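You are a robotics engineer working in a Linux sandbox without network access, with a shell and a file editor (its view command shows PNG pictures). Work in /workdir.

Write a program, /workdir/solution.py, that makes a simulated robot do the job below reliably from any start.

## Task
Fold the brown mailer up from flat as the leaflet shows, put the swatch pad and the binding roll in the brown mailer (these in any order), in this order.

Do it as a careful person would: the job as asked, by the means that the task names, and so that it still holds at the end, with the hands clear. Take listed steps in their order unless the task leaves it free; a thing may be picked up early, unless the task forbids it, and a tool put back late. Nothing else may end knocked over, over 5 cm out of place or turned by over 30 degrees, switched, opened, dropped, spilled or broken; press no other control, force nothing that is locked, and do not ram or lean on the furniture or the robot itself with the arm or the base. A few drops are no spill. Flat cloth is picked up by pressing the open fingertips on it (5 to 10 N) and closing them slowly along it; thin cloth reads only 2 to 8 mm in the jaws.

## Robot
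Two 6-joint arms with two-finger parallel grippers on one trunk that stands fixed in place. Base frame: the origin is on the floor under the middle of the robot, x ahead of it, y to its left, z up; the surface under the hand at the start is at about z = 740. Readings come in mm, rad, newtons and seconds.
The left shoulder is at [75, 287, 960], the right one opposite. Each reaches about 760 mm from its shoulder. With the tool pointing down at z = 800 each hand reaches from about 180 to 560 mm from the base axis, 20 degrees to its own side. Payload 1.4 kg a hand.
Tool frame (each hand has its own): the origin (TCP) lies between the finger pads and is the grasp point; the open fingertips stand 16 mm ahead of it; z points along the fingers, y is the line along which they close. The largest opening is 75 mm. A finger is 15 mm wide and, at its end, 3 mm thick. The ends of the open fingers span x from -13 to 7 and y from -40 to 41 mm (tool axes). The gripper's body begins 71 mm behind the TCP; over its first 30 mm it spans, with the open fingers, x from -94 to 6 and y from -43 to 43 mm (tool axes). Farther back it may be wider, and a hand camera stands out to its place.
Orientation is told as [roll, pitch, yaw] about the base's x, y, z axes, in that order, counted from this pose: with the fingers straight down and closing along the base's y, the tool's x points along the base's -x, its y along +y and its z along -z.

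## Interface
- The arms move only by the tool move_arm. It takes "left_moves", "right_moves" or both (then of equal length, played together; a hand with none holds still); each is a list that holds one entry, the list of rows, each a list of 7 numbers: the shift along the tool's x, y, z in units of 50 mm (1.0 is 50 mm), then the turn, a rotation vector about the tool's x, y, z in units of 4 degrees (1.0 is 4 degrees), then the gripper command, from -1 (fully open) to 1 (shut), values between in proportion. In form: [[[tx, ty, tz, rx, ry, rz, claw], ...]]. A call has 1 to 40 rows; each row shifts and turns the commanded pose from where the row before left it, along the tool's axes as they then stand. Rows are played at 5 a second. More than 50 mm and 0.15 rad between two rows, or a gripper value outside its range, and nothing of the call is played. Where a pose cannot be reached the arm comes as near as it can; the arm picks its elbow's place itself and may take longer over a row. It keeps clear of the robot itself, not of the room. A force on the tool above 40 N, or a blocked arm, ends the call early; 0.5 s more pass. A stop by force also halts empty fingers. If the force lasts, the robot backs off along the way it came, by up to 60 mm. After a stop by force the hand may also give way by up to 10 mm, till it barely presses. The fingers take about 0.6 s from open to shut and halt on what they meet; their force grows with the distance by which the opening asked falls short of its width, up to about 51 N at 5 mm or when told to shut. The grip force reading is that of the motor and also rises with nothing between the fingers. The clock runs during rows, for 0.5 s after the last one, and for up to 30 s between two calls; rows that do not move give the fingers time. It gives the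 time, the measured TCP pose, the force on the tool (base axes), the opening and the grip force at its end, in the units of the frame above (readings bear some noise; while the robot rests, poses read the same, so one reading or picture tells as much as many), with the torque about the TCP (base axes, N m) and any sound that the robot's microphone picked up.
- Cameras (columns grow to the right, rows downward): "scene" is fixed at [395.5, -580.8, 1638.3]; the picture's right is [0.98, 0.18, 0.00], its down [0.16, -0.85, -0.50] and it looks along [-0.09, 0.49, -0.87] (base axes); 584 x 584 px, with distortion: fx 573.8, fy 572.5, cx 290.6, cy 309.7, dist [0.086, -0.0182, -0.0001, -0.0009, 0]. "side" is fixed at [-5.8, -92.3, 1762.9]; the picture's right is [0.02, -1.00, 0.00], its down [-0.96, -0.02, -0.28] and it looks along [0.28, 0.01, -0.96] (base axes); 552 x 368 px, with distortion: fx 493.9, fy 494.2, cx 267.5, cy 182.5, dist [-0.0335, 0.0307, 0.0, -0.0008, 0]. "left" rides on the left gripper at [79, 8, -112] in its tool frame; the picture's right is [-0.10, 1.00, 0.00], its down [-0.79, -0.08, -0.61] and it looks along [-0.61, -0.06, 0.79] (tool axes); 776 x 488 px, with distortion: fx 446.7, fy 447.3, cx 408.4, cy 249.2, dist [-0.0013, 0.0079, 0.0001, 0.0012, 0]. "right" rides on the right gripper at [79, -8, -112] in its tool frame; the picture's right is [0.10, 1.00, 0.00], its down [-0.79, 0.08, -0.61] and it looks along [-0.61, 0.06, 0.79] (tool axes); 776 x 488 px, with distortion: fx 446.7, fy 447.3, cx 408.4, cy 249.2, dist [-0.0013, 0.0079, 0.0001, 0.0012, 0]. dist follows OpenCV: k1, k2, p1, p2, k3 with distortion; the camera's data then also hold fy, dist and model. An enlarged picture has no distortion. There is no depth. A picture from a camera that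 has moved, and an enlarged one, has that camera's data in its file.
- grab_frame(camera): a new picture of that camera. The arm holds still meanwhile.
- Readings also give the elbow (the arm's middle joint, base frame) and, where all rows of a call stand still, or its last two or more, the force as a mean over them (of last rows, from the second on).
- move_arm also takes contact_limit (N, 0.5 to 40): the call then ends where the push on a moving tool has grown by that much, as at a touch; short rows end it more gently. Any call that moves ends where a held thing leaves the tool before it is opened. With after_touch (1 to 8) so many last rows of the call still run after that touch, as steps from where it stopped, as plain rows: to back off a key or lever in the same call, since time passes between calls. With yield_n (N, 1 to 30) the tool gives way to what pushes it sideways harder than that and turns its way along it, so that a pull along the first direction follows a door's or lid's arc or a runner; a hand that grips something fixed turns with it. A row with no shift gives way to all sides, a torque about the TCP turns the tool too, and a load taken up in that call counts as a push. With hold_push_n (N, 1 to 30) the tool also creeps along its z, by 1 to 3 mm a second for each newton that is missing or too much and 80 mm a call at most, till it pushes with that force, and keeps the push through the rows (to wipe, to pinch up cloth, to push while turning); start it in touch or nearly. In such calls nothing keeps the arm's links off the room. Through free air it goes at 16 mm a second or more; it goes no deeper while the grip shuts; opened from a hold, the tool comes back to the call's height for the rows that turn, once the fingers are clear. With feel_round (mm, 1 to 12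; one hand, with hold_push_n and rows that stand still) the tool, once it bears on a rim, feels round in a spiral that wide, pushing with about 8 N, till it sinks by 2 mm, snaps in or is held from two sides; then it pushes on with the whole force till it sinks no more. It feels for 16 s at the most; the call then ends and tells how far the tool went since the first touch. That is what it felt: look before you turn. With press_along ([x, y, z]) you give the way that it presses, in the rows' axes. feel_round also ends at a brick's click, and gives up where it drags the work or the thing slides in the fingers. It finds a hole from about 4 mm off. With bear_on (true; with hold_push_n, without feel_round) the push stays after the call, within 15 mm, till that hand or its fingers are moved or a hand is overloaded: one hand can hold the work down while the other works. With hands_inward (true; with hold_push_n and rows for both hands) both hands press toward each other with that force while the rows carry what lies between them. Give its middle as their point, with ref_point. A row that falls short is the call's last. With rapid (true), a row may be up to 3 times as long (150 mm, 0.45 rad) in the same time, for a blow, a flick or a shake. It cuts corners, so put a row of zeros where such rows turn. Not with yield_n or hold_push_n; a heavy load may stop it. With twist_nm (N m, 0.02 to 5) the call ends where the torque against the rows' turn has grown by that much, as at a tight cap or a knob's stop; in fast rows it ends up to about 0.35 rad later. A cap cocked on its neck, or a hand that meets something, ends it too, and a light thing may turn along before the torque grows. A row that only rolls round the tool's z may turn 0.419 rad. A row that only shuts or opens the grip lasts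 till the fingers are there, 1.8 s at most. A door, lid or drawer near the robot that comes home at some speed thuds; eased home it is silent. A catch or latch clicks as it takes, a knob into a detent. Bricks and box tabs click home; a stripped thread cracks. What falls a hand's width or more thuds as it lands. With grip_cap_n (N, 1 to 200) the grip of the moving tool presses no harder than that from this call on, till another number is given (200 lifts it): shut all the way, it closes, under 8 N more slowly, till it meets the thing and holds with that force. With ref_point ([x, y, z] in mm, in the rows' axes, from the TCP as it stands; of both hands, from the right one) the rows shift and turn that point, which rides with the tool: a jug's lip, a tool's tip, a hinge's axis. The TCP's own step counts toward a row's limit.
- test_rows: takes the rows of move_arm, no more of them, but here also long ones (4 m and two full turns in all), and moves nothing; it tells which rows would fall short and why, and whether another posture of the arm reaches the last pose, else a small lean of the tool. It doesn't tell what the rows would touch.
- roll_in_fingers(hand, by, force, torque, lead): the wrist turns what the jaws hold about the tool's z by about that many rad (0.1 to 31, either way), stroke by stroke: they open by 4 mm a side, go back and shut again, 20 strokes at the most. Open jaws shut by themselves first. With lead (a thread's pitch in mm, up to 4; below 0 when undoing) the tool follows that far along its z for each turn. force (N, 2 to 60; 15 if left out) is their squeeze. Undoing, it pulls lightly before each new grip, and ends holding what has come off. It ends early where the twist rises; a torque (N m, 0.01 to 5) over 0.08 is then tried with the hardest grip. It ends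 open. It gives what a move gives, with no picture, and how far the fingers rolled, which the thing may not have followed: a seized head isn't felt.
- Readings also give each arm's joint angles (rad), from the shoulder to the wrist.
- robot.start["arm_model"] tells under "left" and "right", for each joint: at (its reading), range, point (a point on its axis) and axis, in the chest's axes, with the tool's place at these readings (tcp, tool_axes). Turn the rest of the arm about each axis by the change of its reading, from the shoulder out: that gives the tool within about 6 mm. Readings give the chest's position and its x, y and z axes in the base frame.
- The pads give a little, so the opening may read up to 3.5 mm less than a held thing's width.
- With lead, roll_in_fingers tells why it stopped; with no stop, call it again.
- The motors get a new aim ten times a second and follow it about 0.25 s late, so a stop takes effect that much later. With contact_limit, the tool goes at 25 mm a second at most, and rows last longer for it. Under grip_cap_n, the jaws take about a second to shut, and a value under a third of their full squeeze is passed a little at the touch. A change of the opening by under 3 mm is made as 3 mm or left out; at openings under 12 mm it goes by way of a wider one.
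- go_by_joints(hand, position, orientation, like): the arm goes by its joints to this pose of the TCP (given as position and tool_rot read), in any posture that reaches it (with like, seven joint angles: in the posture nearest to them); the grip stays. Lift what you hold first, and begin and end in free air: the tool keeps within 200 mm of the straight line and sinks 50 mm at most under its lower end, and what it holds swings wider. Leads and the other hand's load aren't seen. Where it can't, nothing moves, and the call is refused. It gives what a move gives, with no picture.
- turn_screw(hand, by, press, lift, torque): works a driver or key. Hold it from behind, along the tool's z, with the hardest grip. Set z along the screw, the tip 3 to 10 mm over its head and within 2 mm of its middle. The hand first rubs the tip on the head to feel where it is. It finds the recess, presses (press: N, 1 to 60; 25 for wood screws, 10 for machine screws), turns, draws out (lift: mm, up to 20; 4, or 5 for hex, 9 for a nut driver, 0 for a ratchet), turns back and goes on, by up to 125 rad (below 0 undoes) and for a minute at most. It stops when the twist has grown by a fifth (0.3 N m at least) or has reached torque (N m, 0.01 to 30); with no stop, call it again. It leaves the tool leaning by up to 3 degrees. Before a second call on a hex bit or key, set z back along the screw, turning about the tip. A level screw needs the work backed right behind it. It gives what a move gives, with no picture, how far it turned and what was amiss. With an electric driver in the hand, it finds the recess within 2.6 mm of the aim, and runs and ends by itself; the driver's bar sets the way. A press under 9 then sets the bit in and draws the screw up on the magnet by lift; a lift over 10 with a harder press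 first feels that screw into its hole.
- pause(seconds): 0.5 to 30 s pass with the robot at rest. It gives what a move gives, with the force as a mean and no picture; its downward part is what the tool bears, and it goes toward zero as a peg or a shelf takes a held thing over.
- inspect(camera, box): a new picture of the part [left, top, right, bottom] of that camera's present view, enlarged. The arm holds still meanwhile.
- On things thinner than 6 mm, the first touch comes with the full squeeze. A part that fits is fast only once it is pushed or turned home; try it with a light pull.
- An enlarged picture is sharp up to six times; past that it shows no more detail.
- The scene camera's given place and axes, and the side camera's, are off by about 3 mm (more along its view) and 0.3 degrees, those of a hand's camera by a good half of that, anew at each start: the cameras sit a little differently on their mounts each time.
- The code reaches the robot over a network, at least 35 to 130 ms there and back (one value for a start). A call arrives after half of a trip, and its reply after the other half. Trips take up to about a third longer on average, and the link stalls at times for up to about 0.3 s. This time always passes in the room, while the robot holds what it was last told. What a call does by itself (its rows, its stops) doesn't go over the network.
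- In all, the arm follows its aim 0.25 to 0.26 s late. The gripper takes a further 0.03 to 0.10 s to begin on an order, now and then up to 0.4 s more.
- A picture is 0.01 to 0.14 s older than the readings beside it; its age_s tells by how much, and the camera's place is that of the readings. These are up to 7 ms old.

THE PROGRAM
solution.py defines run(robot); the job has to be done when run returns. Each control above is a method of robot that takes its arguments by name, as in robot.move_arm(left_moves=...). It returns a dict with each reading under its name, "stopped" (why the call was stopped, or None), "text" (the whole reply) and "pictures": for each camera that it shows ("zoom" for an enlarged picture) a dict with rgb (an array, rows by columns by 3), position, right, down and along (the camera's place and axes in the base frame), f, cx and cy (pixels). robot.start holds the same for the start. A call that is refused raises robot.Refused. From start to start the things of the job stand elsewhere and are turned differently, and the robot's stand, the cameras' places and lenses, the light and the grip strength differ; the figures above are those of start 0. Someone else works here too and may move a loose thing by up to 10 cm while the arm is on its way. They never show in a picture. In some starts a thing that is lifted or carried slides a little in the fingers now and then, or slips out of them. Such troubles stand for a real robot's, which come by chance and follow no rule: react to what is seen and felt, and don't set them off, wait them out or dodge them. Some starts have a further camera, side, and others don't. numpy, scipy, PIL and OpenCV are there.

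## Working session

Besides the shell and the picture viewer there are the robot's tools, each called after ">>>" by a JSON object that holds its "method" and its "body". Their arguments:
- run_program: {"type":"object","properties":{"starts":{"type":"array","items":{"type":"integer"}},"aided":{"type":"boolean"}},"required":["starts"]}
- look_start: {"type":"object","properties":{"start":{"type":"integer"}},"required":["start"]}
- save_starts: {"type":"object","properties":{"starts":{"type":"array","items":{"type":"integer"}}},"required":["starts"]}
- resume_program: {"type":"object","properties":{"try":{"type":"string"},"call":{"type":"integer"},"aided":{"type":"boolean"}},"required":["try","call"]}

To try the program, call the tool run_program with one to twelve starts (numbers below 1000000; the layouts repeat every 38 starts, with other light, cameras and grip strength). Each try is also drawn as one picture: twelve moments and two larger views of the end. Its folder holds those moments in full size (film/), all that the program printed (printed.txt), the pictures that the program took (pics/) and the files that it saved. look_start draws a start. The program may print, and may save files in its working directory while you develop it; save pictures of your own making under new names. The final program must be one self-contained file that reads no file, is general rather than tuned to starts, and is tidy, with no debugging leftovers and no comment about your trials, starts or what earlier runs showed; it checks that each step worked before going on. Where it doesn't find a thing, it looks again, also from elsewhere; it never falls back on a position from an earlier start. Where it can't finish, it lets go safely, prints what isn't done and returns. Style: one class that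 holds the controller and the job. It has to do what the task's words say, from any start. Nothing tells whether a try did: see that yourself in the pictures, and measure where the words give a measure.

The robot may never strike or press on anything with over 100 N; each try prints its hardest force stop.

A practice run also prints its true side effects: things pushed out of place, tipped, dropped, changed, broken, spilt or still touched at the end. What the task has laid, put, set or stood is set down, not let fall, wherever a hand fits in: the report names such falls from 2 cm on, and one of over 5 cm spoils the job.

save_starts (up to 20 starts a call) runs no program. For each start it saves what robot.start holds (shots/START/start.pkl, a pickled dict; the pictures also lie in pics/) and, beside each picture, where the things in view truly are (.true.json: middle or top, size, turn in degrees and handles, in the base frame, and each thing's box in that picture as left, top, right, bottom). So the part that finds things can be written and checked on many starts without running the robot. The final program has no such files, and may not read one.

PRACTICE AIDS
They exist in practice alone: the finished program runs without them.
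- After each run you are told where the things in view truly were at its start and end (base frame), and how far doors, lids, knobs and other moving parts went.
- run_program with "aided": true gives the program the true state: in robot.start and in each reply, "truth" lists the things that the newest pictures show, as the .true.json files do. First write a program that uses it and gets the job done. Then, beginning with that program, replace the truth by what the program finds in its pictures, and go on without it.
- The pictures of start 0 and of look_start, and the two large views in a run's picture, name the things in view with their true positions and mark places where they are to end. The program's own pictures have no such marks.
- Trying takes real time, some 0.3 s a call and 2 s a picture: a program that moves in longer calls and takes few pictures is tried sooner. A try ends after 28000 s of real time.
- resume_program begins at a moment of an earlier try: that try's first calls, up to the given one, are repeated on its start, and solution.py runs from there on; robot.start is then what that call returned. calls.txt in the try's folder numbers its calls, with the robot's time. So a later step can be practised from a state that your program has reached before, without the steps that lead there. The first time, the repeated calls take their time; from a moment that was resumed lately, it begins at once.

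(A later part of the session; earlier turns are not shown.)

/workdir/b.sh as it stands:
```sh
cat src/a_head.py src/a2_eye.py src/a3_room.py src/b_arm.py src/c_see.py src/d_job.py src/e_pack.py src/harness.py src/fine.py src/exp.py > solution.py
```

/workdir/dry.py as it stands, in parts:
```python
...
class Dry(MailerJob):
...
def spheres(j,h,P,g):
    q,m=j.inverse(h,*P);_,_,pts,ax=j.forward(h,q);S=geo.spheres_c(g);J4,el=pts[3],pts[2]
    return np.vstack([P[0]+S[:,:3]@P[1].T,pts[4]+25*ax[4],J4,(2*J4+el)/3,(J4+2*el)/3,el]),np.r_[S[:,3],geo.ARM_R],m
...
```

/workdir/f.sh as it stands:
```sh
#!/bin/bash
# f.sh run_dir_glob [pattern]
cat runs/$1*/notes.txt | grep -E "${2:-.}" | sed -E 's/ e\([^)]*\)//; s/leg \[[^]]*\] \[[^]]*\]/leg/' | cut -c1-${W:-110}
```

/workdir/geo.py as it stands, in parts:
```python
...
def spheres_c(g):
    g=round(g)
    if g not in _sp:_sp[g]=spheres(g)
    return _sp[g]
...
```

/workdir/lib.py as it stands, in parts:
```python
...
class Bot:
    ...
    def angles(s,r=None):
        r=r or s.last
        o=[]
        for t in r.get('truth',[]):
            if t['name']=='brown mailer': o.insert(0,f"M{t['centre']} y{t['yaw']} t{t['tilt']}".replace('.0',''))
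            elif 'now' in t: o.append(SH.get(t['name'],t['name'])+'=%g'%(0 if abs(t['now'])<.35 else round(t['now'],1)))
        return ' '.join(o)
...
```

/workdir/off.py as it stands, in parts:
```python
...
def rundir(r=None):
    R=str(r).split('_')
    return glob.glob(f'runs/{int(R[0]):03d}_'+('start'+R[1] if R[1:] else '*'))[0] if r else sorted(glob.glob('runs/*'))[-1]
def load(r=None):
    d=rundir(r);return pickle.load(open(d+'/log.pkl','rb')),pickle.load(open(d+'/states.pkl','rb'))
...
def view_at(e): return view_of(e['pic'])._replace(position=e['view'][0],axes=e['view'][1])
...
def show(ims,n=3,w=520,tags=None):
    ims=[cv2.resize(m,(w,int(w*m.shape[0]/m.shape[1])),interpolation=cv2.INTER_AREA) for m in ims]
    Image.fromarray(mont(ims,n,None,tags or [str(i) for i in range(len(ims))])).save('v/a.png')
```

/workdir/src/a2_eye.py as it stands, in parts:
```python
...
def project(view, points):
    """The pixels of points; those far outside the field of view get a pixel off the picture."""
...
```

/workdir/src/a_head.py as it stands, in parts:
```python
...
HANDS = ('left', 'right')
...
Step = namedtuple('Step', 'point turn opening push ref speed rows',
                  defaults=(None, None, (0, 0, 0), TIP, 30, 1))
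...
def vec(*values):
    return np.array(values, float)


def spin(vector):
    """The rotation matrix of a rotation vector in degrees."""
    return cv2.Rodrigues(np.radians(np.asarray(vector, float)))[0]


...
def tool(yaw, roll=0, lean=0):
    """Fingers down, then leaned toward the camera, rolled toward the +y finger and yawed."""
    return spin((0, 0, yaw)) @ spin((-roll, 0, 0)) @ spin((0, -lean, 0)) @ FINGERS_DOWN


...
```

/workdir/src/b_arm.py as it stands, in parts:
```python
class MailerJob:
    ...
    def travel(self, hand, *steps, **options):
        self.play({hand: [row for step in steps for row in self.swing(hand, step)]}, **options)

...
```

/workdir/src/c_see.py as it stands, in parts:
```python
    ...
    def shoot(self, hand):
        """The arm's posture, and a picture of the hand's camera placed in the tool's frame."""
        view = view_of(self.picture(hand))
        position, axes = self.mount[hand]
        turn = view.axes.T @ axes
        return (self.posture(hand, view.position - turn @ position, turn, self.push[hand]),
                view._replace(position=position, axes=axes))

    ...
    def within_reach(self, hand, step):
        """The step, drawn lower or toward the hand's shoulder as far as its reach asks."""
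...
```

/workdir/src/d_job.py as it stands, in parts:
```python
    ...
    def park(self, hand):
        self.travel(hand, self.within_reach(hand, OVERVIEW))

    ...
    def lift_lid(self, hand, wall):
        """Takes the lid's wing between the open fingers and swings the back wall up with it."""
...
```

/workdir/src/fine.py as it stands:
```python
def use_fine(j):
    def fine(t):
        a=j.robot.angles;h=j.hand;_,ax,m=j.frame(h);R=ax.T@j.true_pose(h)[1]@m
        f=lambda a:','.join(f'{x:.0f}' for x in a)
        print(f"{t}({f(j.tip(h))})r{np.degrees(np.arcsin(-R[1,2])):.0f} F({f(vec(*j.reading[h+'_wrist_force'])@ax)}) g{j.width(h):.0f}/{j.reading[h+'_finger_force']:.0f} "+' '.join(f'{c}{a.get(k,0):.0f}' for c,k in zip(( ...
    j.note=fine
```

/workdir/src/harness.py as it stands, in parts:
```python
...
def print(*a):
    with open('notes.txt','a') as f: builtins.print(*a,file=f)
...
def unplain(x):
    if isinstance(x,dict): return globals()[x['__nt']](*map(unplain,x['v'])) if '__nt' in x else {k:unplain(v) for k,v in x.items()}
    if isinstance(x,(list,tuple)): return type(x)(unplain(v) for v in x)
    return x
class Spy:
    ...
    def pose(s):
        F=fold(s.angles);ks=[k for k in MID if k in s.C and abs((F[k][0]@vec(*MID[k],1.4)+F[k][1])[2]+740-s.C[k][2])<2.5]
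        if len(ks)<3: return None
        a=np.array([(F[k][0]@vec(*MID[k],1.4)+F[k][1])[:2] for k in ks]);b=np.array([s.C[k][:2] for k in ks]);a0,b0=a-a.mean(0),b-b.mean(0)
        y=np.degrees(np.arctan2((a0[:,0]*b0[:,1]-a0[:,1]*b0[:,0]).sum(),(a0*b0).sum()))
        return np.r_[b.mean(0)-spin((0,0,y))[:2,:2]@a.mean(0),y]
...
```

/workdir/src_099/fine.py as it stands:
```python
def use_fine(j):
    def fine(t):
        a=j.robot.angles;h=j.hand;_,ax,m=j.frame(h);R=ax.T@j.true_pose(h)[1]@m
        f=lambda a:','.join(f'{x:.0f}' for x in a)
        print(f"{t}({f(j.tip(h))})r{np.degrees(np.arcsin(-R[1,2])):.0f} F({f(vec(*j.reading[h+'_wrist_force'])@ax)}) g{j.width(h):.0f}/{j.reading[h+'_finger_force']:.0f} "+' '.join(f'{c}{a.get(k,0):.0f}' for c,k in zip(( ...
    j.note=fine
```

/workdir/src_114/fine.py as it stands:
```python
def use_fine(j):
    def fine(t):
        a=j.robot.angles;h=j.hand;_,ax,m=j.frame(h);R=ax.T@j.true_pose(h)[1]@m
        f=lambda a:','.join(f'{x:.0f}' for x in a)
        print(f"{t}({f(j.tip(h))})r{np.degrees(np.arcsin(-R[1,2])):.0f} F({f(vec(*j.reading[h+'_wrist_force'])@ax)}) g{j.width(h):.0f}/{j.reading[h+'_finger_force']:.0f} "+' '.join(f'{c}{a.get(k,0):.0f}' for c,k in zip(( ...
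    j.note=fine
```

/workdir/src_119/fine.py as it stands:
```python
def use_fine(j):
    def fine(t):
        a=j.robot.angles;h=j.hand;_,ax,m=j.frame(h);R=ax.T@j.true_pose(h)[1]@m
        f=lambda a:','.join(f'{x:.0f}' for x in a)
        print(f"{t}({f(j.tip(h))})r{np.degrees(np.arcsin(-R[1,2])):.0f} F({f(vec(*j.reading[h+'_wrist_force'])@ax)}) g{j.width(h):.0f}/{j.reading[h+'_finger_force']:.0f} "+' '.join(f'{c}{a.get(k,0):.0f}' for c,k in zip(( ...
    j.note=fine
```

```bash
cd /workdir; for s in 31 11 5; do echo "#### $s"; W=150 ./f.sh 120_start$s | grep -E "TROUBLE|EXC|== stage|survey|pose " ; done
```

```text
#### 31
== stage 0 at 0.0
survey [409.4 -30.   18.6] gauge [-12.8  -7.6  -1.5] cpu 61
== stage 1 at 74.0
[74] pose [409.4 -30.   18.6] 97.3 goal [417.   75.   10.5] 0.5: r(-138,375,169) F(2,2,1) g75/0   
[110] pose [415.8  61.3  10.2] 0.3 goal [417.   75.   10.5] 0.2: l(-68,230,148) F(2,0,0) g0/44   
== stage 2 at 123.3
[173] TROUBLE the crease of the front panel does not stay folded: l(-78,221,151) F(3,-1,1) g75/0   
== stage 3 at 220.2
[348] TROUBLE the finger does not catch the rim of the back wall: l(66,115,17) F(1,-1,-1) g71/0   
[411] TROUBLE the crease of the back panel does not stay folded: l(-70,219,151) F(3,0,1) g75/0   
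[428] TROUBLE a move ended early (stopped in row 4 (right hand): the force on the tool passed its limit at 40 N (the readings are from after the stop)
== stage 4 at 495.5
== stage 5 at 529.1
== stage 6 at 592.8
[621] TROUBLE a move ended early (stopped in row 3 (right hand): the force on the tool passed its limit at 40 N (the readings are from after the stop)
== stage 7 at 679.6
[692] TROUBLE a move ended early (left hand out of reach, approached as far as the arm can): l(-24,68,-1) F(5,-2,20) g50/0  M[-17   7   0] 
[705] TROUBLE a move ended early (stopped in row 4 (left hand): the force on the tool passed its limit at 42 N (the readings are from after the stop);
[724] TROUBLE a move ended early (stopped in row 4 (left hand): the force on the tool passed its limit at 40 N (the readings are from after the stop);
[743] TROUBLE a move ended early (stopped in row 6 (left hand): the force on the tool passed its limit at 40 N (the readings are from after the stop);
[764] TROUBLE a move ended early (stopped in row 5 (left hand): the force on the tool passed its limit at 40 N (the readings are from after the stop);
[833] TROUBLE the crease of the front panel does not stay folded: r(-69,220,149) F(4,-1,-1) g0/44   
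EXC Trouble the crease of the front panel does not stay folded ['persist:1815']
#### 11
== stage 0 at 0.0
survey [295.4 266.7  -3.9] gauge [10.6 -2.8 -0.7] cpu 48
== stage 1 at 74.3
[74] pose [295.4 266.7  -3.9] 161.3 goal [417.  215.   10.5] 2.2: r(132,391,129) F(3,-1,0) g75/0   
[145] pose [397.9 224.1   1.9] 9.9 goal [417.  215.   10.5] 1.8: l(-82,199,149) F(1,0,-1) g0/36   
[184] pose [412.9 217.8   7.3] 3.0 goal [417.  215.   10.5] 1.7: l(-80,212,148) F(1,1,-1) g0/36   
== stage 2 at 200.2
== stage 3 at 247.4
== stage 4 at 339.5
== stage 5 at 373.8
== stage 6 at 437.4
== stage 7 at 488.1
== stage 8 at 555.8
== stage 9 at 610.3
[664] TROUBLE the crease of the right front ear panel does not stay folded: r(-70,220,151) F(1,-1,0) g0/35   
[677] TROUBLE a move ended early (stopped in row 4 (left hand): the force on the tool passed its limit at 46 N (the readings are from after the stop);
[750] TROUBLE the crease of the right front ear panel does not stay folded: r(-72,221,150) F(3,-2,0) g0/34   
[762] TROUBLE a move ended early (stopped in row 4 (left hand): the force on the tool passed its limit at 40 N (the readings are from after the stop);
[837] TROUBLE the crease of the right front ear panel does not stay folded: r(-70,219,149) F(3,-1,1) g0/34   
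[850] TROUBLE a move ended early (stopped in row 4 (left hand): the force on the tool passed its limit at 43 N (the readings are from after the stop);
EXC Trouble a move ended early (stopped in row 4 (left hand): the force on the tool passed its limit at 43 N (the readings are from after the stop); t
#### 5
== stage 0 at 0.0
survey [387.8 137.    3.7] gauge [ 3.2 -3.9 -0.7] cpu 48
== stage 1 at 75.2
[75] pose [387.8 137.    3.7] 10.9 goal [410.  125.   10.5] 1.4: r(-15,400,171) F(0,0,0) g75/0   
[143] pose [407.4 126.1   9.3] 0.5 goal [410.  125.   10.5] 0.3: l(-71,218,149) F(2,0,0) g0/41   
== stage 2 at 155.9
[195] TROUBLE the crease of the front panel does not stay folded: l(-68,223,149) F(3,0,1) g75/0   
== stage 3 at 248.1
== stage 4 at 308.6
== stage 5 at 343.7
== stage 6 at 408.0
== stage 7 at 456.4
== stage 8 at 522.5
== stage 9 at 576.7
== stage 10 at 630.0
== stage 11 at 701.7
== stage 12 at 754.5
== stage 13 at 791.0
== stage 14 at 841.5
[886] TROUBLE a move ended early (stopped in row 2 (left hand): the force on the tool passed its limit at 45 N (the readings are from after the stop);
[904] TROUBLE a move ended early (stopped in row 4 (right hand): the force on the tool passed its limit at 40 N (the readings are from after the stop)
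== stage 15 at 975.7
== stage 16 at 994.6
[1051] TROUBLE the crease of the right outer panel does not stay folded: r(-71,221,149) F(1,-1,-1) g75/0   
[1064] TROUBLE a move ended early (stopped in row 4 (left hand): the force on the tool passed its limit at 40 N (the readings are from after the stop)
[1084] TROUBLE the mailer has moved: r(-15,189,100) F(2,0,0) g75/0   H(-8,2,28) 
[1101] TROUBLE a move ended early (stopped in row 4 (left hand): the force on the tool passed its limit at 41 N (the readings are from after the stop)
[1128] TROUBLE the mailer has moved: r(-15,188,99) F(0,0,1) g75/0   
[1145] TROUBLE a move ended early (stopped in row 4 (left hand): the force on the tool passed its limit at 40 N (the readings are from after the stop)
EXC Trouble a move ended early (stopped in row 4 (left hand): the force on the tool passed its limit at 40 N (the readings are from after the stop); t
```

```bash
cd /workdir; cat t67.py; cat dry.py | head -80; python3 t67.py "[((387,127,5.4),(289,-385)),((380,170,10.9),(289,-335))]" | head -60
```

```text
import sys;A=sys.argv;sys.argv=['x']
exec(open('dry.py').read().split("if __name__")[0].replace("exec(src)","exec(src.replace('if room < 0 or too_near > 30:','if 0:'))"))
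for pose,tray in eval(A[1]):
    j=Dry(30,pose)
    for h in HANDS: j.park(h)
    j.rec=[]
    for st in j.stages()[2:18]: st()
    w={}
    for (a,b,c),v in check(j,tray,lim=dict(ik=12,slab=0,hands=12,card=6,board=15,tray=10,wall=10,door=20)).items():
        k=(a.replace('<bend','').replace('follow<',''),b,c);w[k]=min(w.get(k,v),v)
    print(pose,tray,'; '.join(f'{a} {b} {c} {v[0]:.0f} {v[1]}' for (a,b,c),v in w.items()))
import sys,pickle,inspect
src=''.join(open('src/'+f).read() for f in('a_head.py','a2_eye.py','a3_room.py','b_arm.py','c_see.py','d_job.py','e_pack.py'));exec(src)
import geo
np.set_printoptions(precision=0,suppress=True,linewidth=200)
SHORT={'front':'F','back':'B','lid':'lid','tuck':'tk'}
for s in HANDS:
    for n,k in(('outer','O'),('top','T'),('inner','I'),('front ear','fe'),('back ear','be'),('wing','w')): SHORT[f'{s} {n}']=s[0].upper()+k
def frames():
    f=sys._getframe(1)
    while f: yield type('F',(),{'function':f.f_code.co_name});f=f.f_back
class Fake:
    def __init__(s,start):
        s.start=start;s.P={h:(vec(*start[h+'_position']),Rotation.from_euler('xyz',start[h+'_tool_rot']).as_matrix()@FINGERS_DOWN) for h in HANDS};s.g={h:75 for h in HANDS};s.t=0
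    def rep(s):
        r={'stopped':None,'clock':s.t,'text':''}
        for h in HANDS: r.update({h+'_position':s.P[h][0],h+'_tool_rot':Rotation.from_matrix(s.P[h][1]@FINGERS_DOWN).as_euler('xyz'),h+'_grip_width':max(s.g[h],9),h+'_finger_force':10,h+'_wrist_force':(0,0,0)})
        return r
    def move_arm(s,**k):
        for h in HANDS:
            for r in k.get(h+'_moves',[[]])[0]:
                assert np.linalg.norm(r[:3])<=1 and np.linalg.norm(r[3:6])*4<=8.59
                p,R=s.P[h];s.P[h]=p+R@r[:3]*50,R@spin(vec(*r[3:6])*4);s.g[h]=(1-r[6])*37.5
        s.t+=.7+.2*max(len(v[0]) for n,v in k.items() if 'moves' in n);return s.rep()
    def pause(s,seconds): s.t+=seconds;return s.rep()
class Dry(MailerJob):
    def __init__(s,k,pose):
        super().__init__(Fake(pickle.load(open(f'shots/{k}/start.pkl','rb'))));s.pose=vec(*pose);s.rec=[];s.free=False
    def true_pose(s,h): return s.aim[h] if h in s.aim else super().true_pose(h)
    def look(s,hand,*a,**k):
        s.rec[-1]['look']=hand;s.angles['front']=min(s.angles.get('front',0),80)
    def width(s,h): return max(s.opening[h]+10*(sys._getframe(1).f_code.co_name=='feel_for_rim')+13*(sys._getframe(1).f_code.co_name=='crease_wall' and s.opening[h]<43),9)
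    def find_things(s,*a): pass
    def clear_way(s,*a): pass
    def press_side(s,*a): super().press_side(*a);s.clicks+=2
    def hold(s,*a,**k): s.free=False;super().hold(*a,**k)
    def near_home(s): return True
    def land(s,*a): super().land(*a);return 0
    def persist(s,st): s.clicks=0;st()
    def bend(s,hand,action,c,least,hold=None):
        s.angles.setdefault(c,0)
        if hold: s.hold(OTHER[hand],hold)
        s.review(hand,c);action(hand,c);s.review(hand,c)
    def swing(s,h,st):
        s.free=True;r=super().swing(h,st);s.free=False;return r
    def row(s,h,*a):
        r=super().row(h,*a);fn=[f.function for f in frames() if f.function not in('row','swing','straight','move','travel','<listcomp>','<dictcomp>','<lambda>','<module>')][:2] or ['-']
        s.rec.append(dict(h=h,P={x:s.aim[x] for x in HANDS},g=dict(s.opening),an=dict(s.angles),free=s.free,fn=fn[0]+'<'+fn[-1],pose=s.pose.copy()));return r
def spheres(j,h,P,g):
    q,m=j.inverse(h,*P);_,_,pts,ax=j.forward(h,q);S=geo.spheres_c(g);J4,el=pts[3],pts[2]
    return np.vstack([P[0]+S[:,:3]@P[1].T,pts[4]+25*ax[4],J4,(2*J4+el)/3,(J4+2*el)/3,el]),np.r_[S[:,3],geo.ARM_R],m
def check(j,tray=None,verbose=True,lim=dict(ik=12,slab=15,hands=15,card=12,board=20,tray=10,wall=20)):
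    worst={}
    for r in j.rec:
        h=r['h'];C,rr,m=spheres(j,h,r['P'][h],r['g'][h]);o='left' if h=='right' else 'right';C2,r2,_=spheres(j,o,r['P'][o],r['g'][o])
        box=lambda lo,hi:(np.linalg.norm(np.maximum(np.maximum(vec(*lo)-C,C-vec(*hi)),0),axis=1)-rr).min()
        v=dict(ik=m,slab=(lambda H:np.maximum(H[:,0]-CHEST_FRONT,H[:,2]-CHEST_TOP).min())(r['P'][h][0]+HAND_HULL@r['P'][h][1].T),hands=(np.linalg.norm(C[:,None]-C2,axis=2)-rr[:,None]-r2).min())
        if r['free']:
            L=(C-(r['pose'][0],r['pose'][1],740))@spin((0,0,r['pose'][2]));t,_=geo.tree({SHORT[k]:a for k,a in r['an'].items()});v['card']=min((t.query(L)[0]-rr).min(),(L[:,2]-rr).min())
        if tray is not None:
            d=np.stack([((tray[0]+195+.5*(C[:,2]-740))-C[:,0])*.894,C[:,1]-tray[1]-340,C[:,2]-1010],1);v['board']=(np.where((d>0).any(1),np.linalg.norm(np.maximum(d,0),axis=1),d.max(1))-rr).min()
            v['tray']=box((tray[0]-140,tray[1]-135,740),(tray[0]+125,tray[1]+118,795));v['wall']=(tray[0]+411-C[:,0]-rr).min();v['door']=box((tray[0]+289,tray[1]+835,0),(2000,2000,2000))
        for k,x in v.items():
            if x<lim.get(k,20): key=(r['fn'],h[0],k);worst[key]=min(worst.get(key,(99,'')),(x,str(((r['P'][h][0]+16*r['P'][h][1][:,2]-(r['pose'][0],r['pose'][1],740))@spin((0,0,r['pose'][2]))).round().astype(int).tolist()).replace(' ','')+'FM'[not r['free']]))
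    return worst
if __name__=='__main__':
    for pose in eval(sys.argv[1]):
        j=Dry(30,pose)
        try:
            for h in HANDS: j.park(h)
            j.rec=[]
            for st in j.stages()[2:18]: st()
        except Trouble as e: print(e,j.rec[-1]['fn'])
        print(pose,round(j.robot.t),'; '.join(f'{a} {b} {c} {v[0]:.0f} {v[1]}' for (a,b,c),v in check(j).items()))
(387, 127, 5.4) (289, -385) lift_lid l door 12 [202,151,119]F; raise_back_wall l door 4 [186,153,78]M; land<land r slab -12 [-136,-67,-2]M; lift_front_wall r slab -12 [-136,-67,-3]M; fold_ear r board 9 [112,-127,41]M; fold_ear r slab -2 [-115,-157,65]M
(380, 170, 10.9) (289, -335) land<land r slab -13 [-136,-67,-2]M; lift_front_wall r slab -13 [-136,-67,-3]M; fold_ear r board 4 [112,-127,41]M
```

View /workdir/runs/120_start0/film.png

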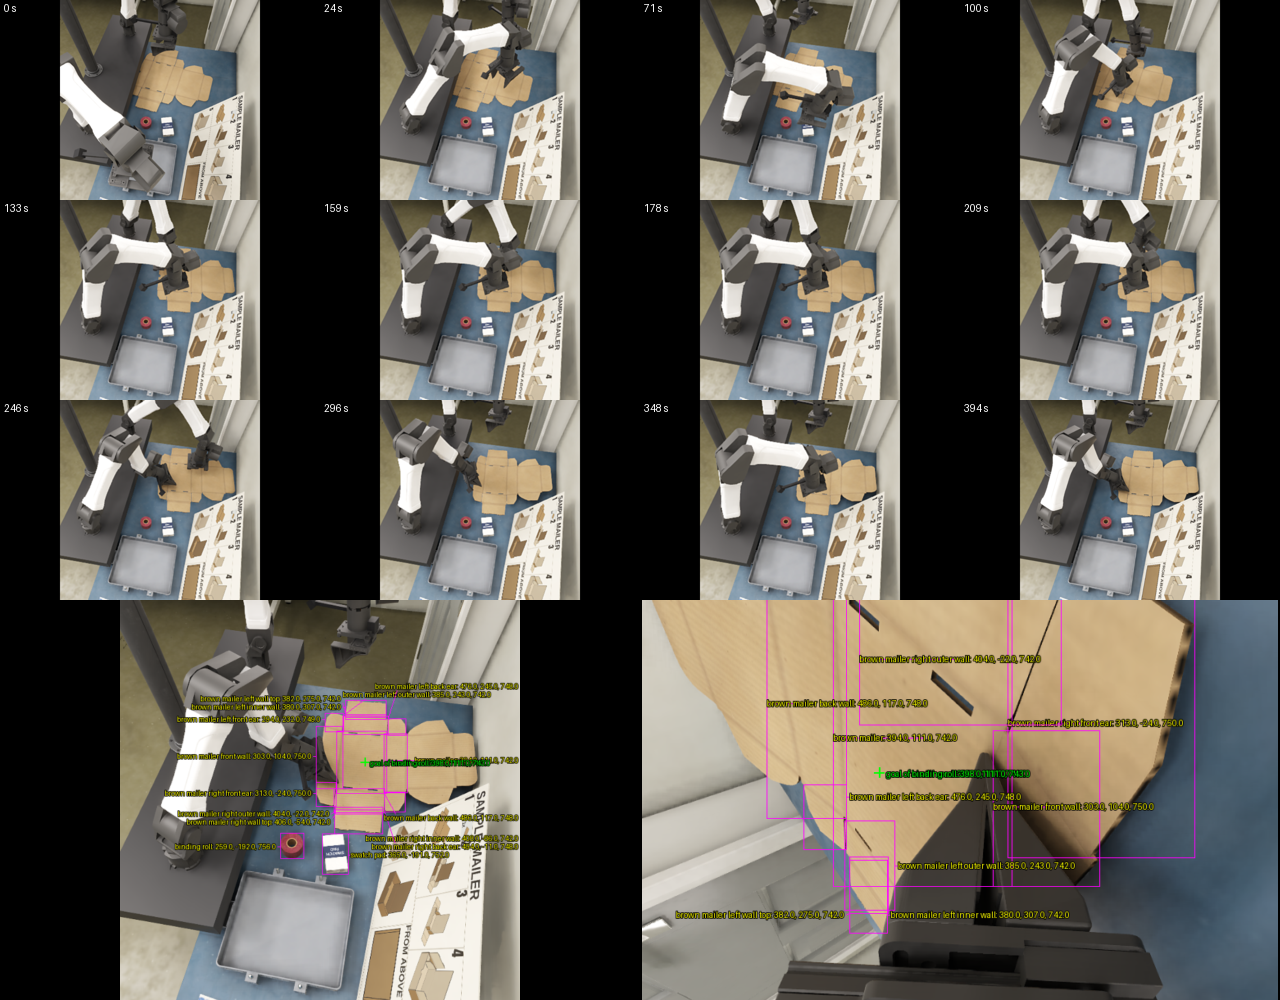

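```bash
cd /workdir; cat > t93.py <<'E'
import sys;sys.argv=['x']
exec(open('dry.py').read().split("if __name__")[0])
for pose in((384,126,5.4),(380,170,10.9)):
    j=Dry(30,pose)
    for h in HANDS: j.park(h)
    j.angles['back']=12;j.rec=[];j.lift_lid('left','back')
    for i,r in enumerate(j.rec[:26]):
        C,rr,m=spheres(j,'left',r['P']['left'],75);k=np.argmax(C[:,0]+rr);tipp=(r['P']['left'][0]+16*r['P']['left'][1][:,2]-(pose[0],pose[1],740))@spin((0,0,pose[2]))
        k2=np.argmax(C[:,0]+rr+C[:,1]+rr)
        print(i+1,tipp,'maxx',k,C[k],rr[k],'diag',k2,C[k2],rr[k2],'J',C[-5],C[-4])
E
python3 t93.py; python3 -c "
import geo;print(geo.spheres_c(75).round(),geo.ARM_R)"
```

```text
1 [-37. 208. 142.] maxx 48 [398. 381. 966.] 12.0 diag 80 [ 360.  362. 1072.] 45.0 J [ 360.  362. 1072.] [ 324.  355. 1141.]
2 [ -4. 197. 136.] maxx 48 [421. 387. 959.] 12.0 diag 80 [ 379.  370. 1064.] 45.0 J [ 379.  370. 1064.] [ 340.  362. 1131.]
3 [ 28. 187. 131.] maxx 48 [444. 392. 950.] 12.0 diag 80 [ 398.  379. 1055.] 45.0 J [ 398.  379. 1055.] [ 354.  369. 1119.]
4 [ 59. 178. 127.] maxx 49 [471. 308. 980.] 12.0 diag 80 [ 415.  388. 1045.] 45.0 J [ 415.  388. 1045.] [ 368.  376. 1106.]
5 [ 88. 170. 125.] maxx 49 [495. 317. 978.] 12.0 diag 80 [ 432.  397. 1035.] 45.0 J [ 432.  397. 1035.] [ 381.  383. 1092.]
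6 [115. 164. 123.] maxx 49 [517. 327. 976.] 12.0 diag 80 [ 447.  406. 1023.] 45.0 J [ 447.  406. 1023.] [ 393.  391. 1077.]
7 [139. 159. 122.] maxx 49 [536. 338. 972.] 12.0 diag 80 [ 462.  415. 1010.] 45.0 J [ 462.  415. 1010.] [ 405.  399. 1061.]
8 [160. 155. 121.] maxx 49 [553. 348. 967.] 12.0 diag 80 [475. 424. 997.] 45.0 J [475. 424. 997.] [ 415.  406. 1043.]
9 [177. 152. 121.] maxx 49 [568. 359. 961.] 12.0 diag 80 [486. 433. 982.] 45.0 J [486. 433. 982.] [ 424.  414. 1025.]
10 [192. 151. 120.] maxx 49 [580. 369. 953.] 12.0 diag 80 [496. 442. 967.] 45.0 J [496. 442. 967.] [ 432.  421. 1005.]
11 [202. 151. 118.] maxx 49 [589. 379. 944.] 12.0 diag 80 [505. 451. 951.] 45.0 J [505. 451. 951.] [438. 429. 985.]
12 [203. 151. 107.] maxx 49 [589. 378. 933.] 12.0 diag 80 [505. 451. 940.] 45.0 J [505. 451. 940.] [438. 428. 973.]
13 [203. 150.  95.] maxx 49 [590. 378. 921.] 12.0 diag 80 [505. 451. 928.] 45.0 J [505. 451. 928.] [438. 428. 962.]
14 [203. 150.  83.] maxx 49 [590. 378. 909.] 12.0 diag 80 [505. 450. 917.] 45.0 J [505. 450. 917.] [439. 428. 950.]
15 [203. 150.  72.] maxx 49 [590. 377. 898.] 12.0 diag 80 [506. 450. 905.] 45.0 J [506. 450. 905.] [439. 427. 938.]
16 [203. 149.  60.] maxx 49 [590. 377. 886.] 12.0 diag 80 [506. 450. 893.] 45.0 J [506. 450. 893.] [439. 427. 927.]
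17 [203. 149.  48.] maxx 49 [590. 377. 874.] 12.0 diag 80 [506. 449. 882.] 45.0 J [506. 449. 882.] [439. 427. 915.]
18 [206. 143.  39.] maxx 49 [594. 371. 865.] 12.0 diag 80 [509. 443. 872.] 45.0 J [509. 443. 872.] [442. 422. 905.]
19 [212. 132.  40.] maxx 49 [600. 361. 866.] 12.0 diag 80 [515. 433. 874.] 45.0 J [515. 433. 874.] [446. 413. 904.]
20 [217. 122.  41.] maxx 49 [606. 351. 867.] 12.0 diag 80 [521. 422. 875.] 45.0 J [521. 422. 875.] [451. 404. 904.]
21 [222. 111.  41.] maxx 49 [612. 341. 867.] 12.0 diag 80 [527. 412. 876.] 45.0 J [527. 412. 876.] [456. 395. 903.]
22 [227. 101.  42.] maxx 49 [619. 331. 868.] 12.0 diag 80 [533. 402. 877.] 45.0 J [533. 402. 877.] [461. 386. 903.]
23 [223. 100.  52.] maxx 49 [613. 329. 880.] 12.0 diag 80 [530. 402. 886.] 45.0 J [530. 402. 886.] [457. 386. 910.]
24 [219.  99.  62.] maxx 49 [608. 326. 891.] 12.0 diag 80 [527. 402. 894.] 45.0 J [527. 402. 894.] [454. 386. 918.]
25 [212.  98.  74.] maxx 48 [603. 363. 816.] 12.0 diag 80 [522. 403. 903.] 45.0 J [522. 403. 903.] [448. 386. 925.]
26 [205.  97.  85.] maxx 48 [600. 361. 829.] 12.0 diag 80 [516. 403. 912.] 45.0 J [516. 403. 912.] [443. 386. 932.]
1 [-37. 209. 143.] maxx 48 [369. 426. 967.] 12.0 diag 80 [ 332.  405. 1072.] 45.0 J [ 332.  405. 1072.] [ 299.  392. 1141.]
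2 [ -4. 199. 137.] maxx 49 [394. 340. 982.] 12.0 diag 80 [ 350.  415. 1064.] 45.0 J [ 350.  415. 1064.] [ 314.  401. 1132.]
3 [ 28. 189. 132.] maxx 49 [422. 350. 982.] 12.0 diag 80 [ 368.  426. 1056.] 45.0 J [ 368.  426. 1056.] [ 328.  409. 1121.]
4 [ 59. 181. 128.] maxx 49 [448. 362. 981.] 12.0 diag 80 [ 385.  436. 1046.] 45.0 J [ 385.  436. 1046.] [ 341.  418. 1108.]
5 [ 88. 173. 126.] maxx 49 [471. 373. 980.] 12.0 diag 80 [ 400.  447. 1035.] 45.0 J [ 400.  447. 1035.] [ 354.  427. 1095.]
6 [114. 167. 124.] maxx 49 [492. 385. 977.] 12.0 diag 80 [ 415.  457. 1024.] 45.0 J [ 415.  457. 1024.] [ 365.  435. 1080.]
7 [139. 161. 123.] maxx 49 [510. 397. 973.] 12.0 diag 80 [ 429.  468. 1011.] 45.0 J [ 429.  468. 1011.] [ 376.  444. 1063.]
8 [160. 157. 122.] maxx 49 [526. 409. 968.] 12.0 diag 80 [441. 478. 997.] 45.0 J [441. 478. 997.] [ 386.  452. 1046.]
9 [177. 154. 121.] maxx 49 [540. 420. 962.] 12.0 diag 80 [452. 488. 982.] 45.0 J [452. 488. 982.] [ 394.  460. 1028.]
10 [192. 152. 120.] maxx 49 [551. 431. 954.] 12.0 diag 80 [462. 497. 967.] 45.0 J [462. 497. 967.] [ 402.  468. 1008.]
11 [202. 151. 118.] maxx 49 [560. 441. 944.] 12.0 diag 80 [470. 507. 951.] 45.0 J [470. 507. 951.] [408. 476. 988.]
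12 [203. 151. 107.] maxx 49 [560. 441. 933.] 12.0 diag 80 [470. 506. 939.] 45.0 J [470. 506. 939.] [408. 475. 976.]
13 [203. 150.  95.] maxx 49 [561. 441. 921.] 12.0 diag 80 [470. 506. 927.] 45.0 J [470. 506. 927.] [409. 475. 964.]
14 [203. 150.  83.] maxx 49 [561. 440. 909.] 12.0 diag 80 [470. 506. 916.] 45.0 J [470. 506. 916.] [409. 475. 953.]
15 [203. 150.  72.] maxx 49 [561. 440. 898.] 12.0 diag 80 [471. 505. 904.] 45.0 J [471. 505. 904.] [409. 474. 941.]
16 [203. 149.  60.] maxx 49 [561. 440. 886.] 12.0 diag 80 [471. 505. 892.] 45.0 J [471. 505. 892.] [409. 474. 929.]
17 [203. 149.  48.] maxx 49 [561. 439. 874.] 12.0 diag 80 [471. 505. 881.] 45.0 J [471. 505. 881.] [409. 474. 917.]
18 [206. 143.  39.] maxx 49 [566. 434. 865.] 12.0 diag 80 [475. 499. 872.] 45.0 J [475. 499. 872.] [412. 469. 907.]
19 [212. 132.  40.] maxx 49 [573. 425. 866.] 12.0 diag 80 [482. 489. 873.] 45.0 J [482. 489. 873.] [417. 460. 906.]
20 [217. 122.  41.] maxx 49 [580. 415. 867.] 12.0 diag 80 [488. 479. 874.] 45.0 J [488. 479. 874.] [422. 451. 906.]
21 [222. 111.  41.] maxx 49 [587. 406. 867.] 12.0 diag 80 [495. 469. 876.] 45.0 J [495. 469. 876.] [428. 443. 905.]
22 [227. 101.  42.] maxx 49 [594. 397. 868.] 12.0 diag 80 [502. 459. 877.] 45.0 J [502. 459. 877.] [433. 435. 905.]
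23 [223. 100.  52.] maxx 49 [589. 394. 880.] 12.0 diag 80 [499. 459. 885.] 45.0 J [499. 459. 885.] [430. 434. 912.]
24 [219.  99.  62.] maxx 49 [584. 390. 891.] 12.0 diag 80 [496. 459. 894.] 45.0 J [496. 459. 894.] [427. 434. 920.]
25 [212.  98.  74.] maxx 49 [576. 387. 904.] 12.0 diag 80 [491. 459. 903.] 45.0 J [491. 459. 903.] [421. 434. 927.]
26 [205.  97.  85.] maxx 48 [572. 425. 829.] 12.0 diag 80 [486. 459. 912.] 45.0 J [486. 459. 912.] [416. 433. 935.]
[[   4.   39.   14.    2.]
 [   4.  -39.   14.    2.]
 [  -1.   39.   14.    2.]
 [  -1.  -39.   14.    2.]
 [  -6.   39.   14.    2.]
 [  -6.  -39.   14.    2.]
 [   4.   40.    7.    2.]
 [   4.  -40.    7.    2.]
 [  -4.   40.    7.    2.]
 [  -4.  -40.    7.    2.]
 [ -12.   40.    7.    2.]
 [ -12.  -40.    7.    2.]
 [   3.   40.   -2.    3.]
 [   3.  -40.   -2.    3.]
 [  -5.   40.   -2.    3.]
 [  -5.  -40.   -2.    3.]
 [ -12.   40.   -2.    3.]
 [ -12.  -40.   -2.    3.]
 [ -20.   40.   -2.    3.]
 [ -20.  -40.   -2.    3.]
 [   2.   42.  -14.    4.]
 [   2.  -42.  -14.    4.]
 [  -9.   42.  -14.    4.]
 [  -9.  -42.  -14.    4.]
 [ -19.   42.  -14.    4.]
 [ -19.  -42.  -14.    4.]
 [ -30.   42.  -14.    4.]
 [ -30.  -42.  -14.    4.]
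 [  -1.   44.  -28.    7.]
 [  -1.  -44.  -28.    7.]
 [ -11.   44.  -28.    7.]
 [ -11.  -44.  -28.    7.]
 [ -21.   44.  -28.    7.]
 [ -21.  -44.  -28.    7.]
 [ -30.   44.  -28.    7.]
 [ -30.  -44.  -28.    7.]
 [ -40.   44.  -28.    7.]
 [ -40.  -44.  -28.    7.]
 [  -4.   48.  -44.   10.]
 [  -4.  -48.  -44.   10.]
 [ -16.   48.  -44.   10.]
 [ -16.  -48.  -44.   10.]
 [ -28.   48.  -44.   10.]
 [ -28.  -48.  -44.   10.]
 [ -40.   48.  -44.   10.]
 [ -40.  -48.  -44.   10.]
 [ -52.   48.  -44.   10.]
 [ -52.  -48.  -44.   10.]
 [ -80.   48.  -61.   12.]
 [ -80.  -48.  -61.   12.]
 [ -55.   48.  -61.   12.]
 [ -55.  -48.  -61.   12.]
 [ -30.   48.  -61.   12.]
 [ -30.  -48.  -61.   12.]
 [  -4.   48.  -61.   12.]
 [  -4.  -48.  -61.   12.]
 [ -81.  -35.  -74.   13.]
 [ -81.  -12.  -74.   13.]
 [ -81.   12.  -74.   13.]
 [ -81.   35.  -74.   13.]
 [ -56.  -35.  -74.   13.]
 [ -56.  -12.  -74.   13.]
 [ -56.   12.  -74.   13.]
 [ -56.   35.  -74.   13.]
 [ -30.  -35.  -74.   13.]
 [ -30.  -12.  -74.   13.]
 [ -30.   12.  -74.   13.]
 [ -30.   35.  -74.   13.]
 [  -4.  -35.  -74.   13.]
 [  -4.  -12.  -74.   13.]
 [  -4.   12.  -74.   13.]
 [  -4.   35.  -74.   13.]
 [ -80.    0.  -97.   19.]
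 [ -44.    0.  -99.   30.]
 [ -44.    0. -129.   30.]
 [ -44.    0. -164.   30.]
 [  86.    0. -124.   24.]
 [   0.    0. -126.   12.]
 [  25.    0. -126.   12.]
 [  50.    0. -126.   12.]] [45. 42. 38. 38. 48.]
```

View /workdir/start0/pics/000_side.png

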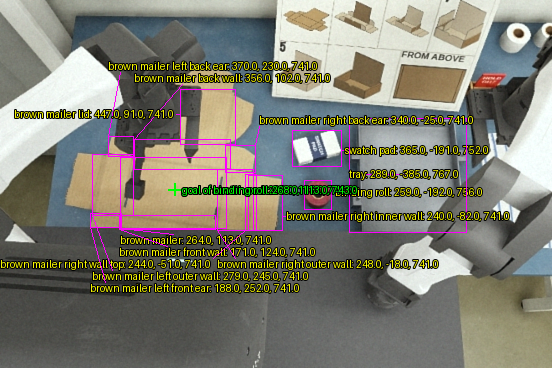

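```bash
cd /workdir; ls runs/120_start0/pics | head -50; cat mont.py; cat off.py | head -50
```

```text
000_left.json
000_left.png
000_right.json
000_right.png
000_scene.json
000_scene.png
000_side.json
000_side.png
003_left.json
003_left.png
004_right.json
004_right.png
006_left.json
006_left.png
007_right.json
007_right.png
009_left.json
009_left.png
010_right.json
010_right.png
013_left.json
013_left.png
014_right.json
014_right.png
016_left.json
016_left.png
017_right.json
017_right.png
019_left.json
019_left.png
020_right.json
020_right.png
023_left.json
023_left.png
024_right.json
024_right.png
026_left.json
026_left.png
027_right.json
027_right.png
029_left.json
029_left.png
030_right.json
030_right.png
033_left.json
033_left.png
034_right.json
034_right.png
036_left.json
036_left.png
import pickle,numpy as np,cv2,sys
from PIL import Image,ImageDraw
def mont(ims,cols,sz=None,labels=None):
    if sz: ims=[cv2.resize(i,sz,interpolation=cv2.INTER_AREA) for i in ims]
    h=max(i.shape[0] for i in ims);w=max(i.shape[1] for i in ims)
    rows=(len(ims)+cols-1)//cols
    o=np.zeros((rows*h,cols*w,3),np.uint8)
    for k,i in enumerate(ims):
        r,c=divmod(k,cols);o[r*h:r*h+i.shape[0],c*w:c*w+i.shape[1]]=i
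        if labels: cv2.putText(o,str(labels[k]),(c*w+5,r*h+18),0,0.6,(255,0,0),2)
    return o
if __name__=='__main__':
    S=[pickle.load(open(f'shots/{i}/start.pkl','rb')) for i in range(38)]
    for j in range(0,38,12):
        ids=list(range(j,min(38,j+12)))
        Image.fromarray(mont([S[i]['pictures']['scene']['rgb'] for i in ids],4,(480,480),ids)).save(f'v/scene{j}.png')
    for i,s in enumerate(S):
        print(i,list(s['pictures']),s['pictures']['scene']['position'],s['pictures']['scene']['rgb'].shape,s['pictures']['left']['rgb'].shape,s['chest position'],s['left_position'],s['right_position'])
import sys,pickle,glob,time
src=''.join(open('src/'+f).read() for f in('a_head.py','a2_eye.py','a3_room.py','b_arm.py','c_see.py','d_job.py','e_pack.py'));exec(src)
from mont import mont
from PIL import Image
np.set_printoptions(precision=1,suppress=True,linewidth=200)
h=open('src/harness.py').read();exec(h[h.index('def plain'):h.index('class Spy')])
def rundir(r=None):
    R=str(r).split('_')
    return glob.glob(f'runs/{int(R[0]):03d}_'+('start'+R[1] if R[1:] else '*'))[0] if r else sorted(glob.glob('runs/*'))[-1]
def load(r=None):
    d=rundir(r);return pickle.load(open(d+'/log.pkl','rb')),pickle.load(open(d+'/states.pkl','rb'))
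def job(state):
    j=MailerJob.__new__(MailerJob);j.__dict__.update(unplain(plain(state)));return j
def shot_of(e): return e['posture'],view_of(e['pic'])._replace(position=e['mount'][0],axes=e['mount'][1])
def view_at(e): return view_of(e['pic'])._replace(position=e['view'][0],axes=e['view'][1])
def draw(img,view,pose,angles,col=(0,255,0),all_=False):
    img=np.ascontiguousarray(img)
    if all_:
        T,S=placed(pose,angles);P=np.einsum('nij,nj->ni',T[EDGE_PANEL],EDGE_POINT+UP*1.4)+S[EDGE_PANEL]
    else:
        ch,fl=outline(view,pose,angles);P=carried(pose,angles,ch,fl)
    for p in project(view,P):
        if abs(p).max()<3000: cv2.circle(img,(int(p[0]*8),int(p[1]*8)),10,col,-1,cv2.LINE_AA,3)
    return img
def show(ims,n=3,w=520,tags=None):
    ims=[cv2.resize(m,(w,int(w*m.shape[0]/m.shape[1])),interpolation=cv2.INTER_AREA) for m in ims]
    Image.fromarray(mont(ims,n,None,tags or [str(i) for i in range(len(ims))])).save('v/a.png')
```

```bash
cd /workdir; cat > t94.py <<'E'
from off import *
L,S=load('120_0');L=unplain(L)
ims=[];tags=[]
for i,e in enumerate(L):
    v=view_at(e);p=project(v,np.array([[590,470,900.]]))[0]
    if 0<p[0]<776 and -100<p[1]<488 and (np.array([590,470,900.])-v.position)@v.axes[2]>50: ims.append(e['pic']['rgb']);tags.append(f"{i} {e['cam']} {v.position.round()}")
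print(len(ims))
ims.append(np.array(Image.open('runs/120_start0/film/11_394s.png').convert('RGB'))[:300,280:]);tags.append('film')
show(ims[-6:],3,480,tags[-6:])
E
python3 t94.py
```

```text
5
```

View /workdir/v/a.png

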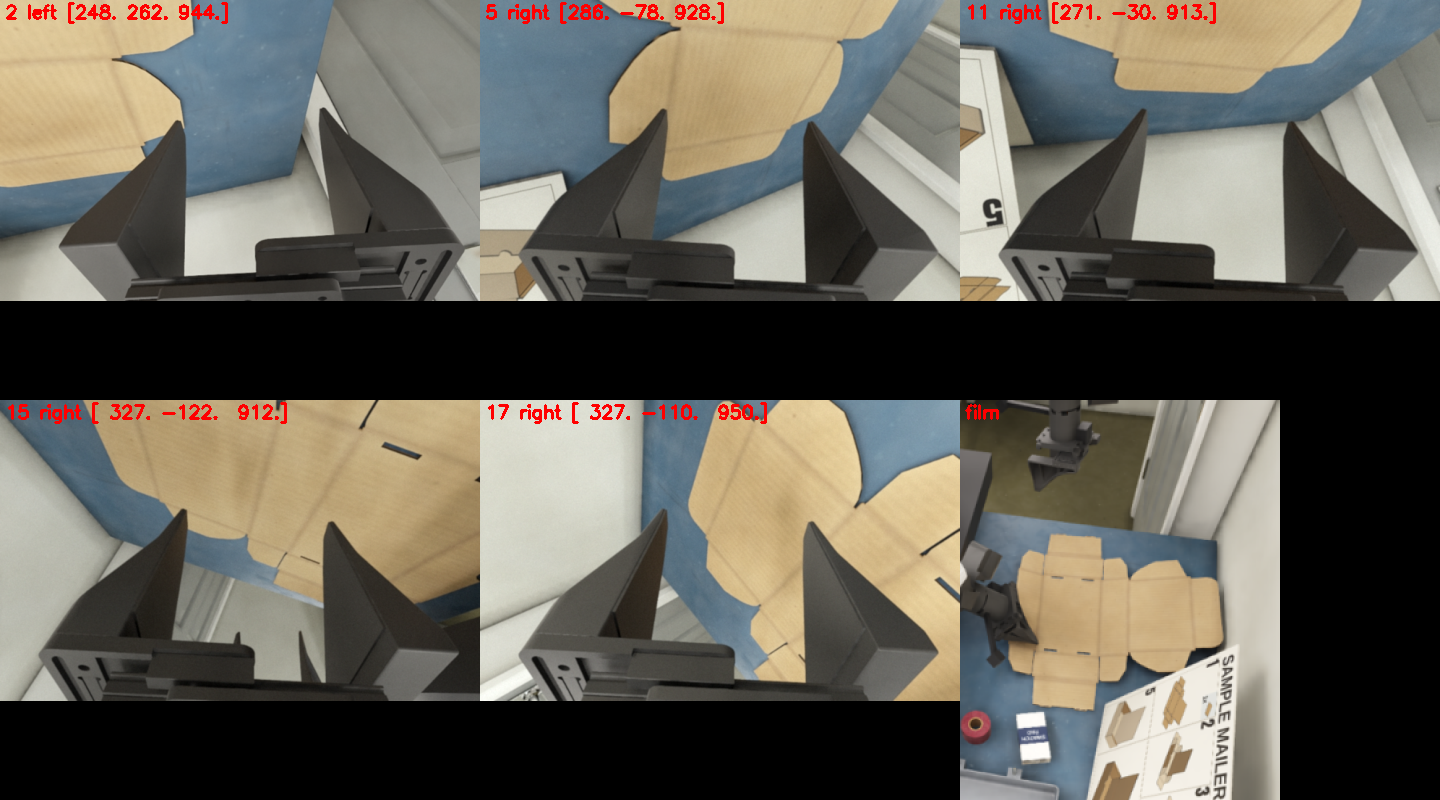

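```bash
cd /workdir; cat > src/exp.py <<'E'
LAST=-1
def setup(j):
    j.pose=vec(380,170,0)
    for p,t in (((0,260,240),(25,0,42)),((-20,380,240),(0,0,42)),((0,150,260),(45,0,45))):
        j.travel('left',j.within_reach('left',Step(vec(*p),tool(*t))));j.shoot('left')
E
sh b.sh
```

```text
(no output)
```

>>> {"method": "run_program", "body": {"starts": [28], "aided": true}}

```text
start 28: the program ran to its end; ended at 6 s after 6 calls; force stops 0; side effects: none; picture: runs/121_start28/film.png
truly, at the start (base frame, mm): brown mailer middle [342.0, 189.0, 741.0], turned -65.0 degrees; swatch pad middle [400.0, -65.0, 752.0], turned 21.0 degrees; brown mailer inside top [345.0, 190.0, 743.0], turned -65.0 degrees; binding roll middle [240.0, -64.0, 756.0], turned -55.0 degrees; tray middle [289.0, -335.0, 767.0], turned -90.0 degrees; brown mailer left outer wall middle [285.0, 309.0, 741.0], turned to 0.0 degrees (shut 90.0, open 0.0); brown mailer front wall middle [258.0, 149.0, 741.0], turned to 0.0 degrees (shut 90.0, open 0.0); brown mailer back wall middle [426.0, 228.0, 741.0], turned to -0.0 degrees (shut 90.0, open 0.0); brown mailer left wall top middle [271.0, 338.0, 741.0], turned to 0.0 degrees (shut 90.0, open 0.0); brown mailer left front ear middle [204.0, 266.0, 741.0], turned to -0.0 degrees (shut 90.0, open 0.0); brown mailer left back ear middle [370.0, 344.0, 741.0], turned to 0.0 degrees (shut 90.0, open 0.0); brown mailer left inner wall middle [258.0, 367.0, 741.0], turned to 0.0 degrees (shut 90.0, open 0.0); green tag middle [455.0, -520.0, 780.0], turned -90.0 degrees; brown mailer right outer wall middle [398.0, 69.0, 741.0], turned to 0.0 degrees (shut 90.0, open 0.0); brown mailer lid middle [509.0, 267.0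, 741.0], turned to -0.0 degrees (shut 90.0, open 0.0); brown mailer right front ear middle [313.0, 33.0, 741.0], turned to -0.0 degrees (shut 90.0, open 0.0)
truly, at the end (base frame, mm): brown mailer middle [342.0, 189.0, 741.0], turned -65.0 degrees; swatch pad middle [400.0, -65.0, 752.0], turned 21.0 degrees; brown mailer inside top [345.0, 190.0, 743.0], turned -65.0 degrees; binding roll middle [240.0, -64.0, 756.0], turned -55.0 degrees; tray middle [289.0, -335.0, 767.0], turned -90.0 degrees; brown mailer left back ear middle [370.0, 344.0, 741.0], turned to 0.0 degrees (shut 90.0, open 0.0); green tag middle [455.0, -520.0, 780.0], turned -90.0 degrees; brown mailer left outer wall middle [285.0, 309.0, 741.0], turned to 0.0 degrees (shut 90.0, open 0.0); brown mailer back wall middle [426.0, 228.0, 741.0], turned to -0.0 degrees (shut 90.0, open 0.0); brown mailer left wall top middle [271.0, 338.0, 741.0], turned to 0.0 degrees (shut 90.0, open 0.0); brown mailer left lid wing middle [462.0, 371.0, 741.0], turned to 0.0 degrees (shut 90.0, open 0.0); brown mailer left inner wall middle [258.0, 367.0, 741.0], turned to 0.0 degrees (shut 90.0, open 0.0); brown mailer lid middle [509.0, 267.0, 741.0], turned to -0.0 degrees (shut 90.0, open 0.0); red tag middle [515.0, -520.0, 780.0], turned -90.0 degrees; brown mailer left front ear middle [204.0, 266.0, 741.0], turned to -0.0 degrees (shut 90.0, open 0.0); brown mailer front wall middle [258.0, 149.0, 741.0], turned to 0.0 degrees (shut 90.0, open 0.0)
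truly, parts that move: brown mailer left outer wall turns from 90 (shut) to 0 (open) degrees: 0 at the start, 0 to 0 on the way, 0 at the end; brown mailer front wall turns from 90 (shut) to 0 (open) degrees: 0 at the start, 0 to 0 on the way, 0 at the end; brown mailer back wall turns from 90 (shut) to 0 (open) degrees: -0 at the start, -0 to -0 on the way, -0 at the end; brown mailer left wall top turns from 90 (shut) to 0 (open) degrees: 0 at the start, 0 to 0 on the way, 0 at the end; brown mailer left front ear turns from 90 (shut) to 0 (open) degrees: -0 at the start, -0 to -0 on the way, -0 at the end; brown mailer left back ear turns from 90 (shut) to 0 (open) degrees: 0 at the start, 0 to 0 on the way, 0 at the end; brown mailer left inner wall turns from 90 (shut) to 0 (open) degrees: 0 at the start, 0 to 0 on the way, 0 at the end; brown mailer right outer wall turns from 90 (shut) to 0 (open) degrees: 0 at the start, 0 to 0 on the way, 0 at the end
```

```bash
cd /workdir; cat > t94.py <<'E'
from off import *
L=unplain(pickle.load(open(rundir('121_28')+'/log.pkl','rb')))
ims=[]
for e in L:
    v=view_at(e);im=np.ascontiguousarray(e['pic']['rgb'])
    for P in ((578,500,750),(578,500,950),(578,500,1050),(578,600,950)):
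        p=project(v,np.array([P],float))[0];cv2.circle(im,tuple(p.astype(int).tolist()),3,(255,0,0),-1)
    ims.append(im);print(v.position,v.axes)
show(ims,2,700)
E
python3 t94.py
```

```text
[ 245.3  377.4 1023.9] [[-0.4  0.9  0.1]
 [ 0.2  0.   1. ]
 [ 0.9  0.4 -0.2]]
[ 216.3  558.2 1022.3] [[ 0.1  1.   0.1]
 [ 0.2 -0.1  1. ]
 [ 1.  -0.1 -0.2]]
[ 272.9  222.8 1034.6] [[-0.7  0.8  0.1]
 [ 0.1  0.   1. ]
 [ 0.7  0.7 -0.1]]
```

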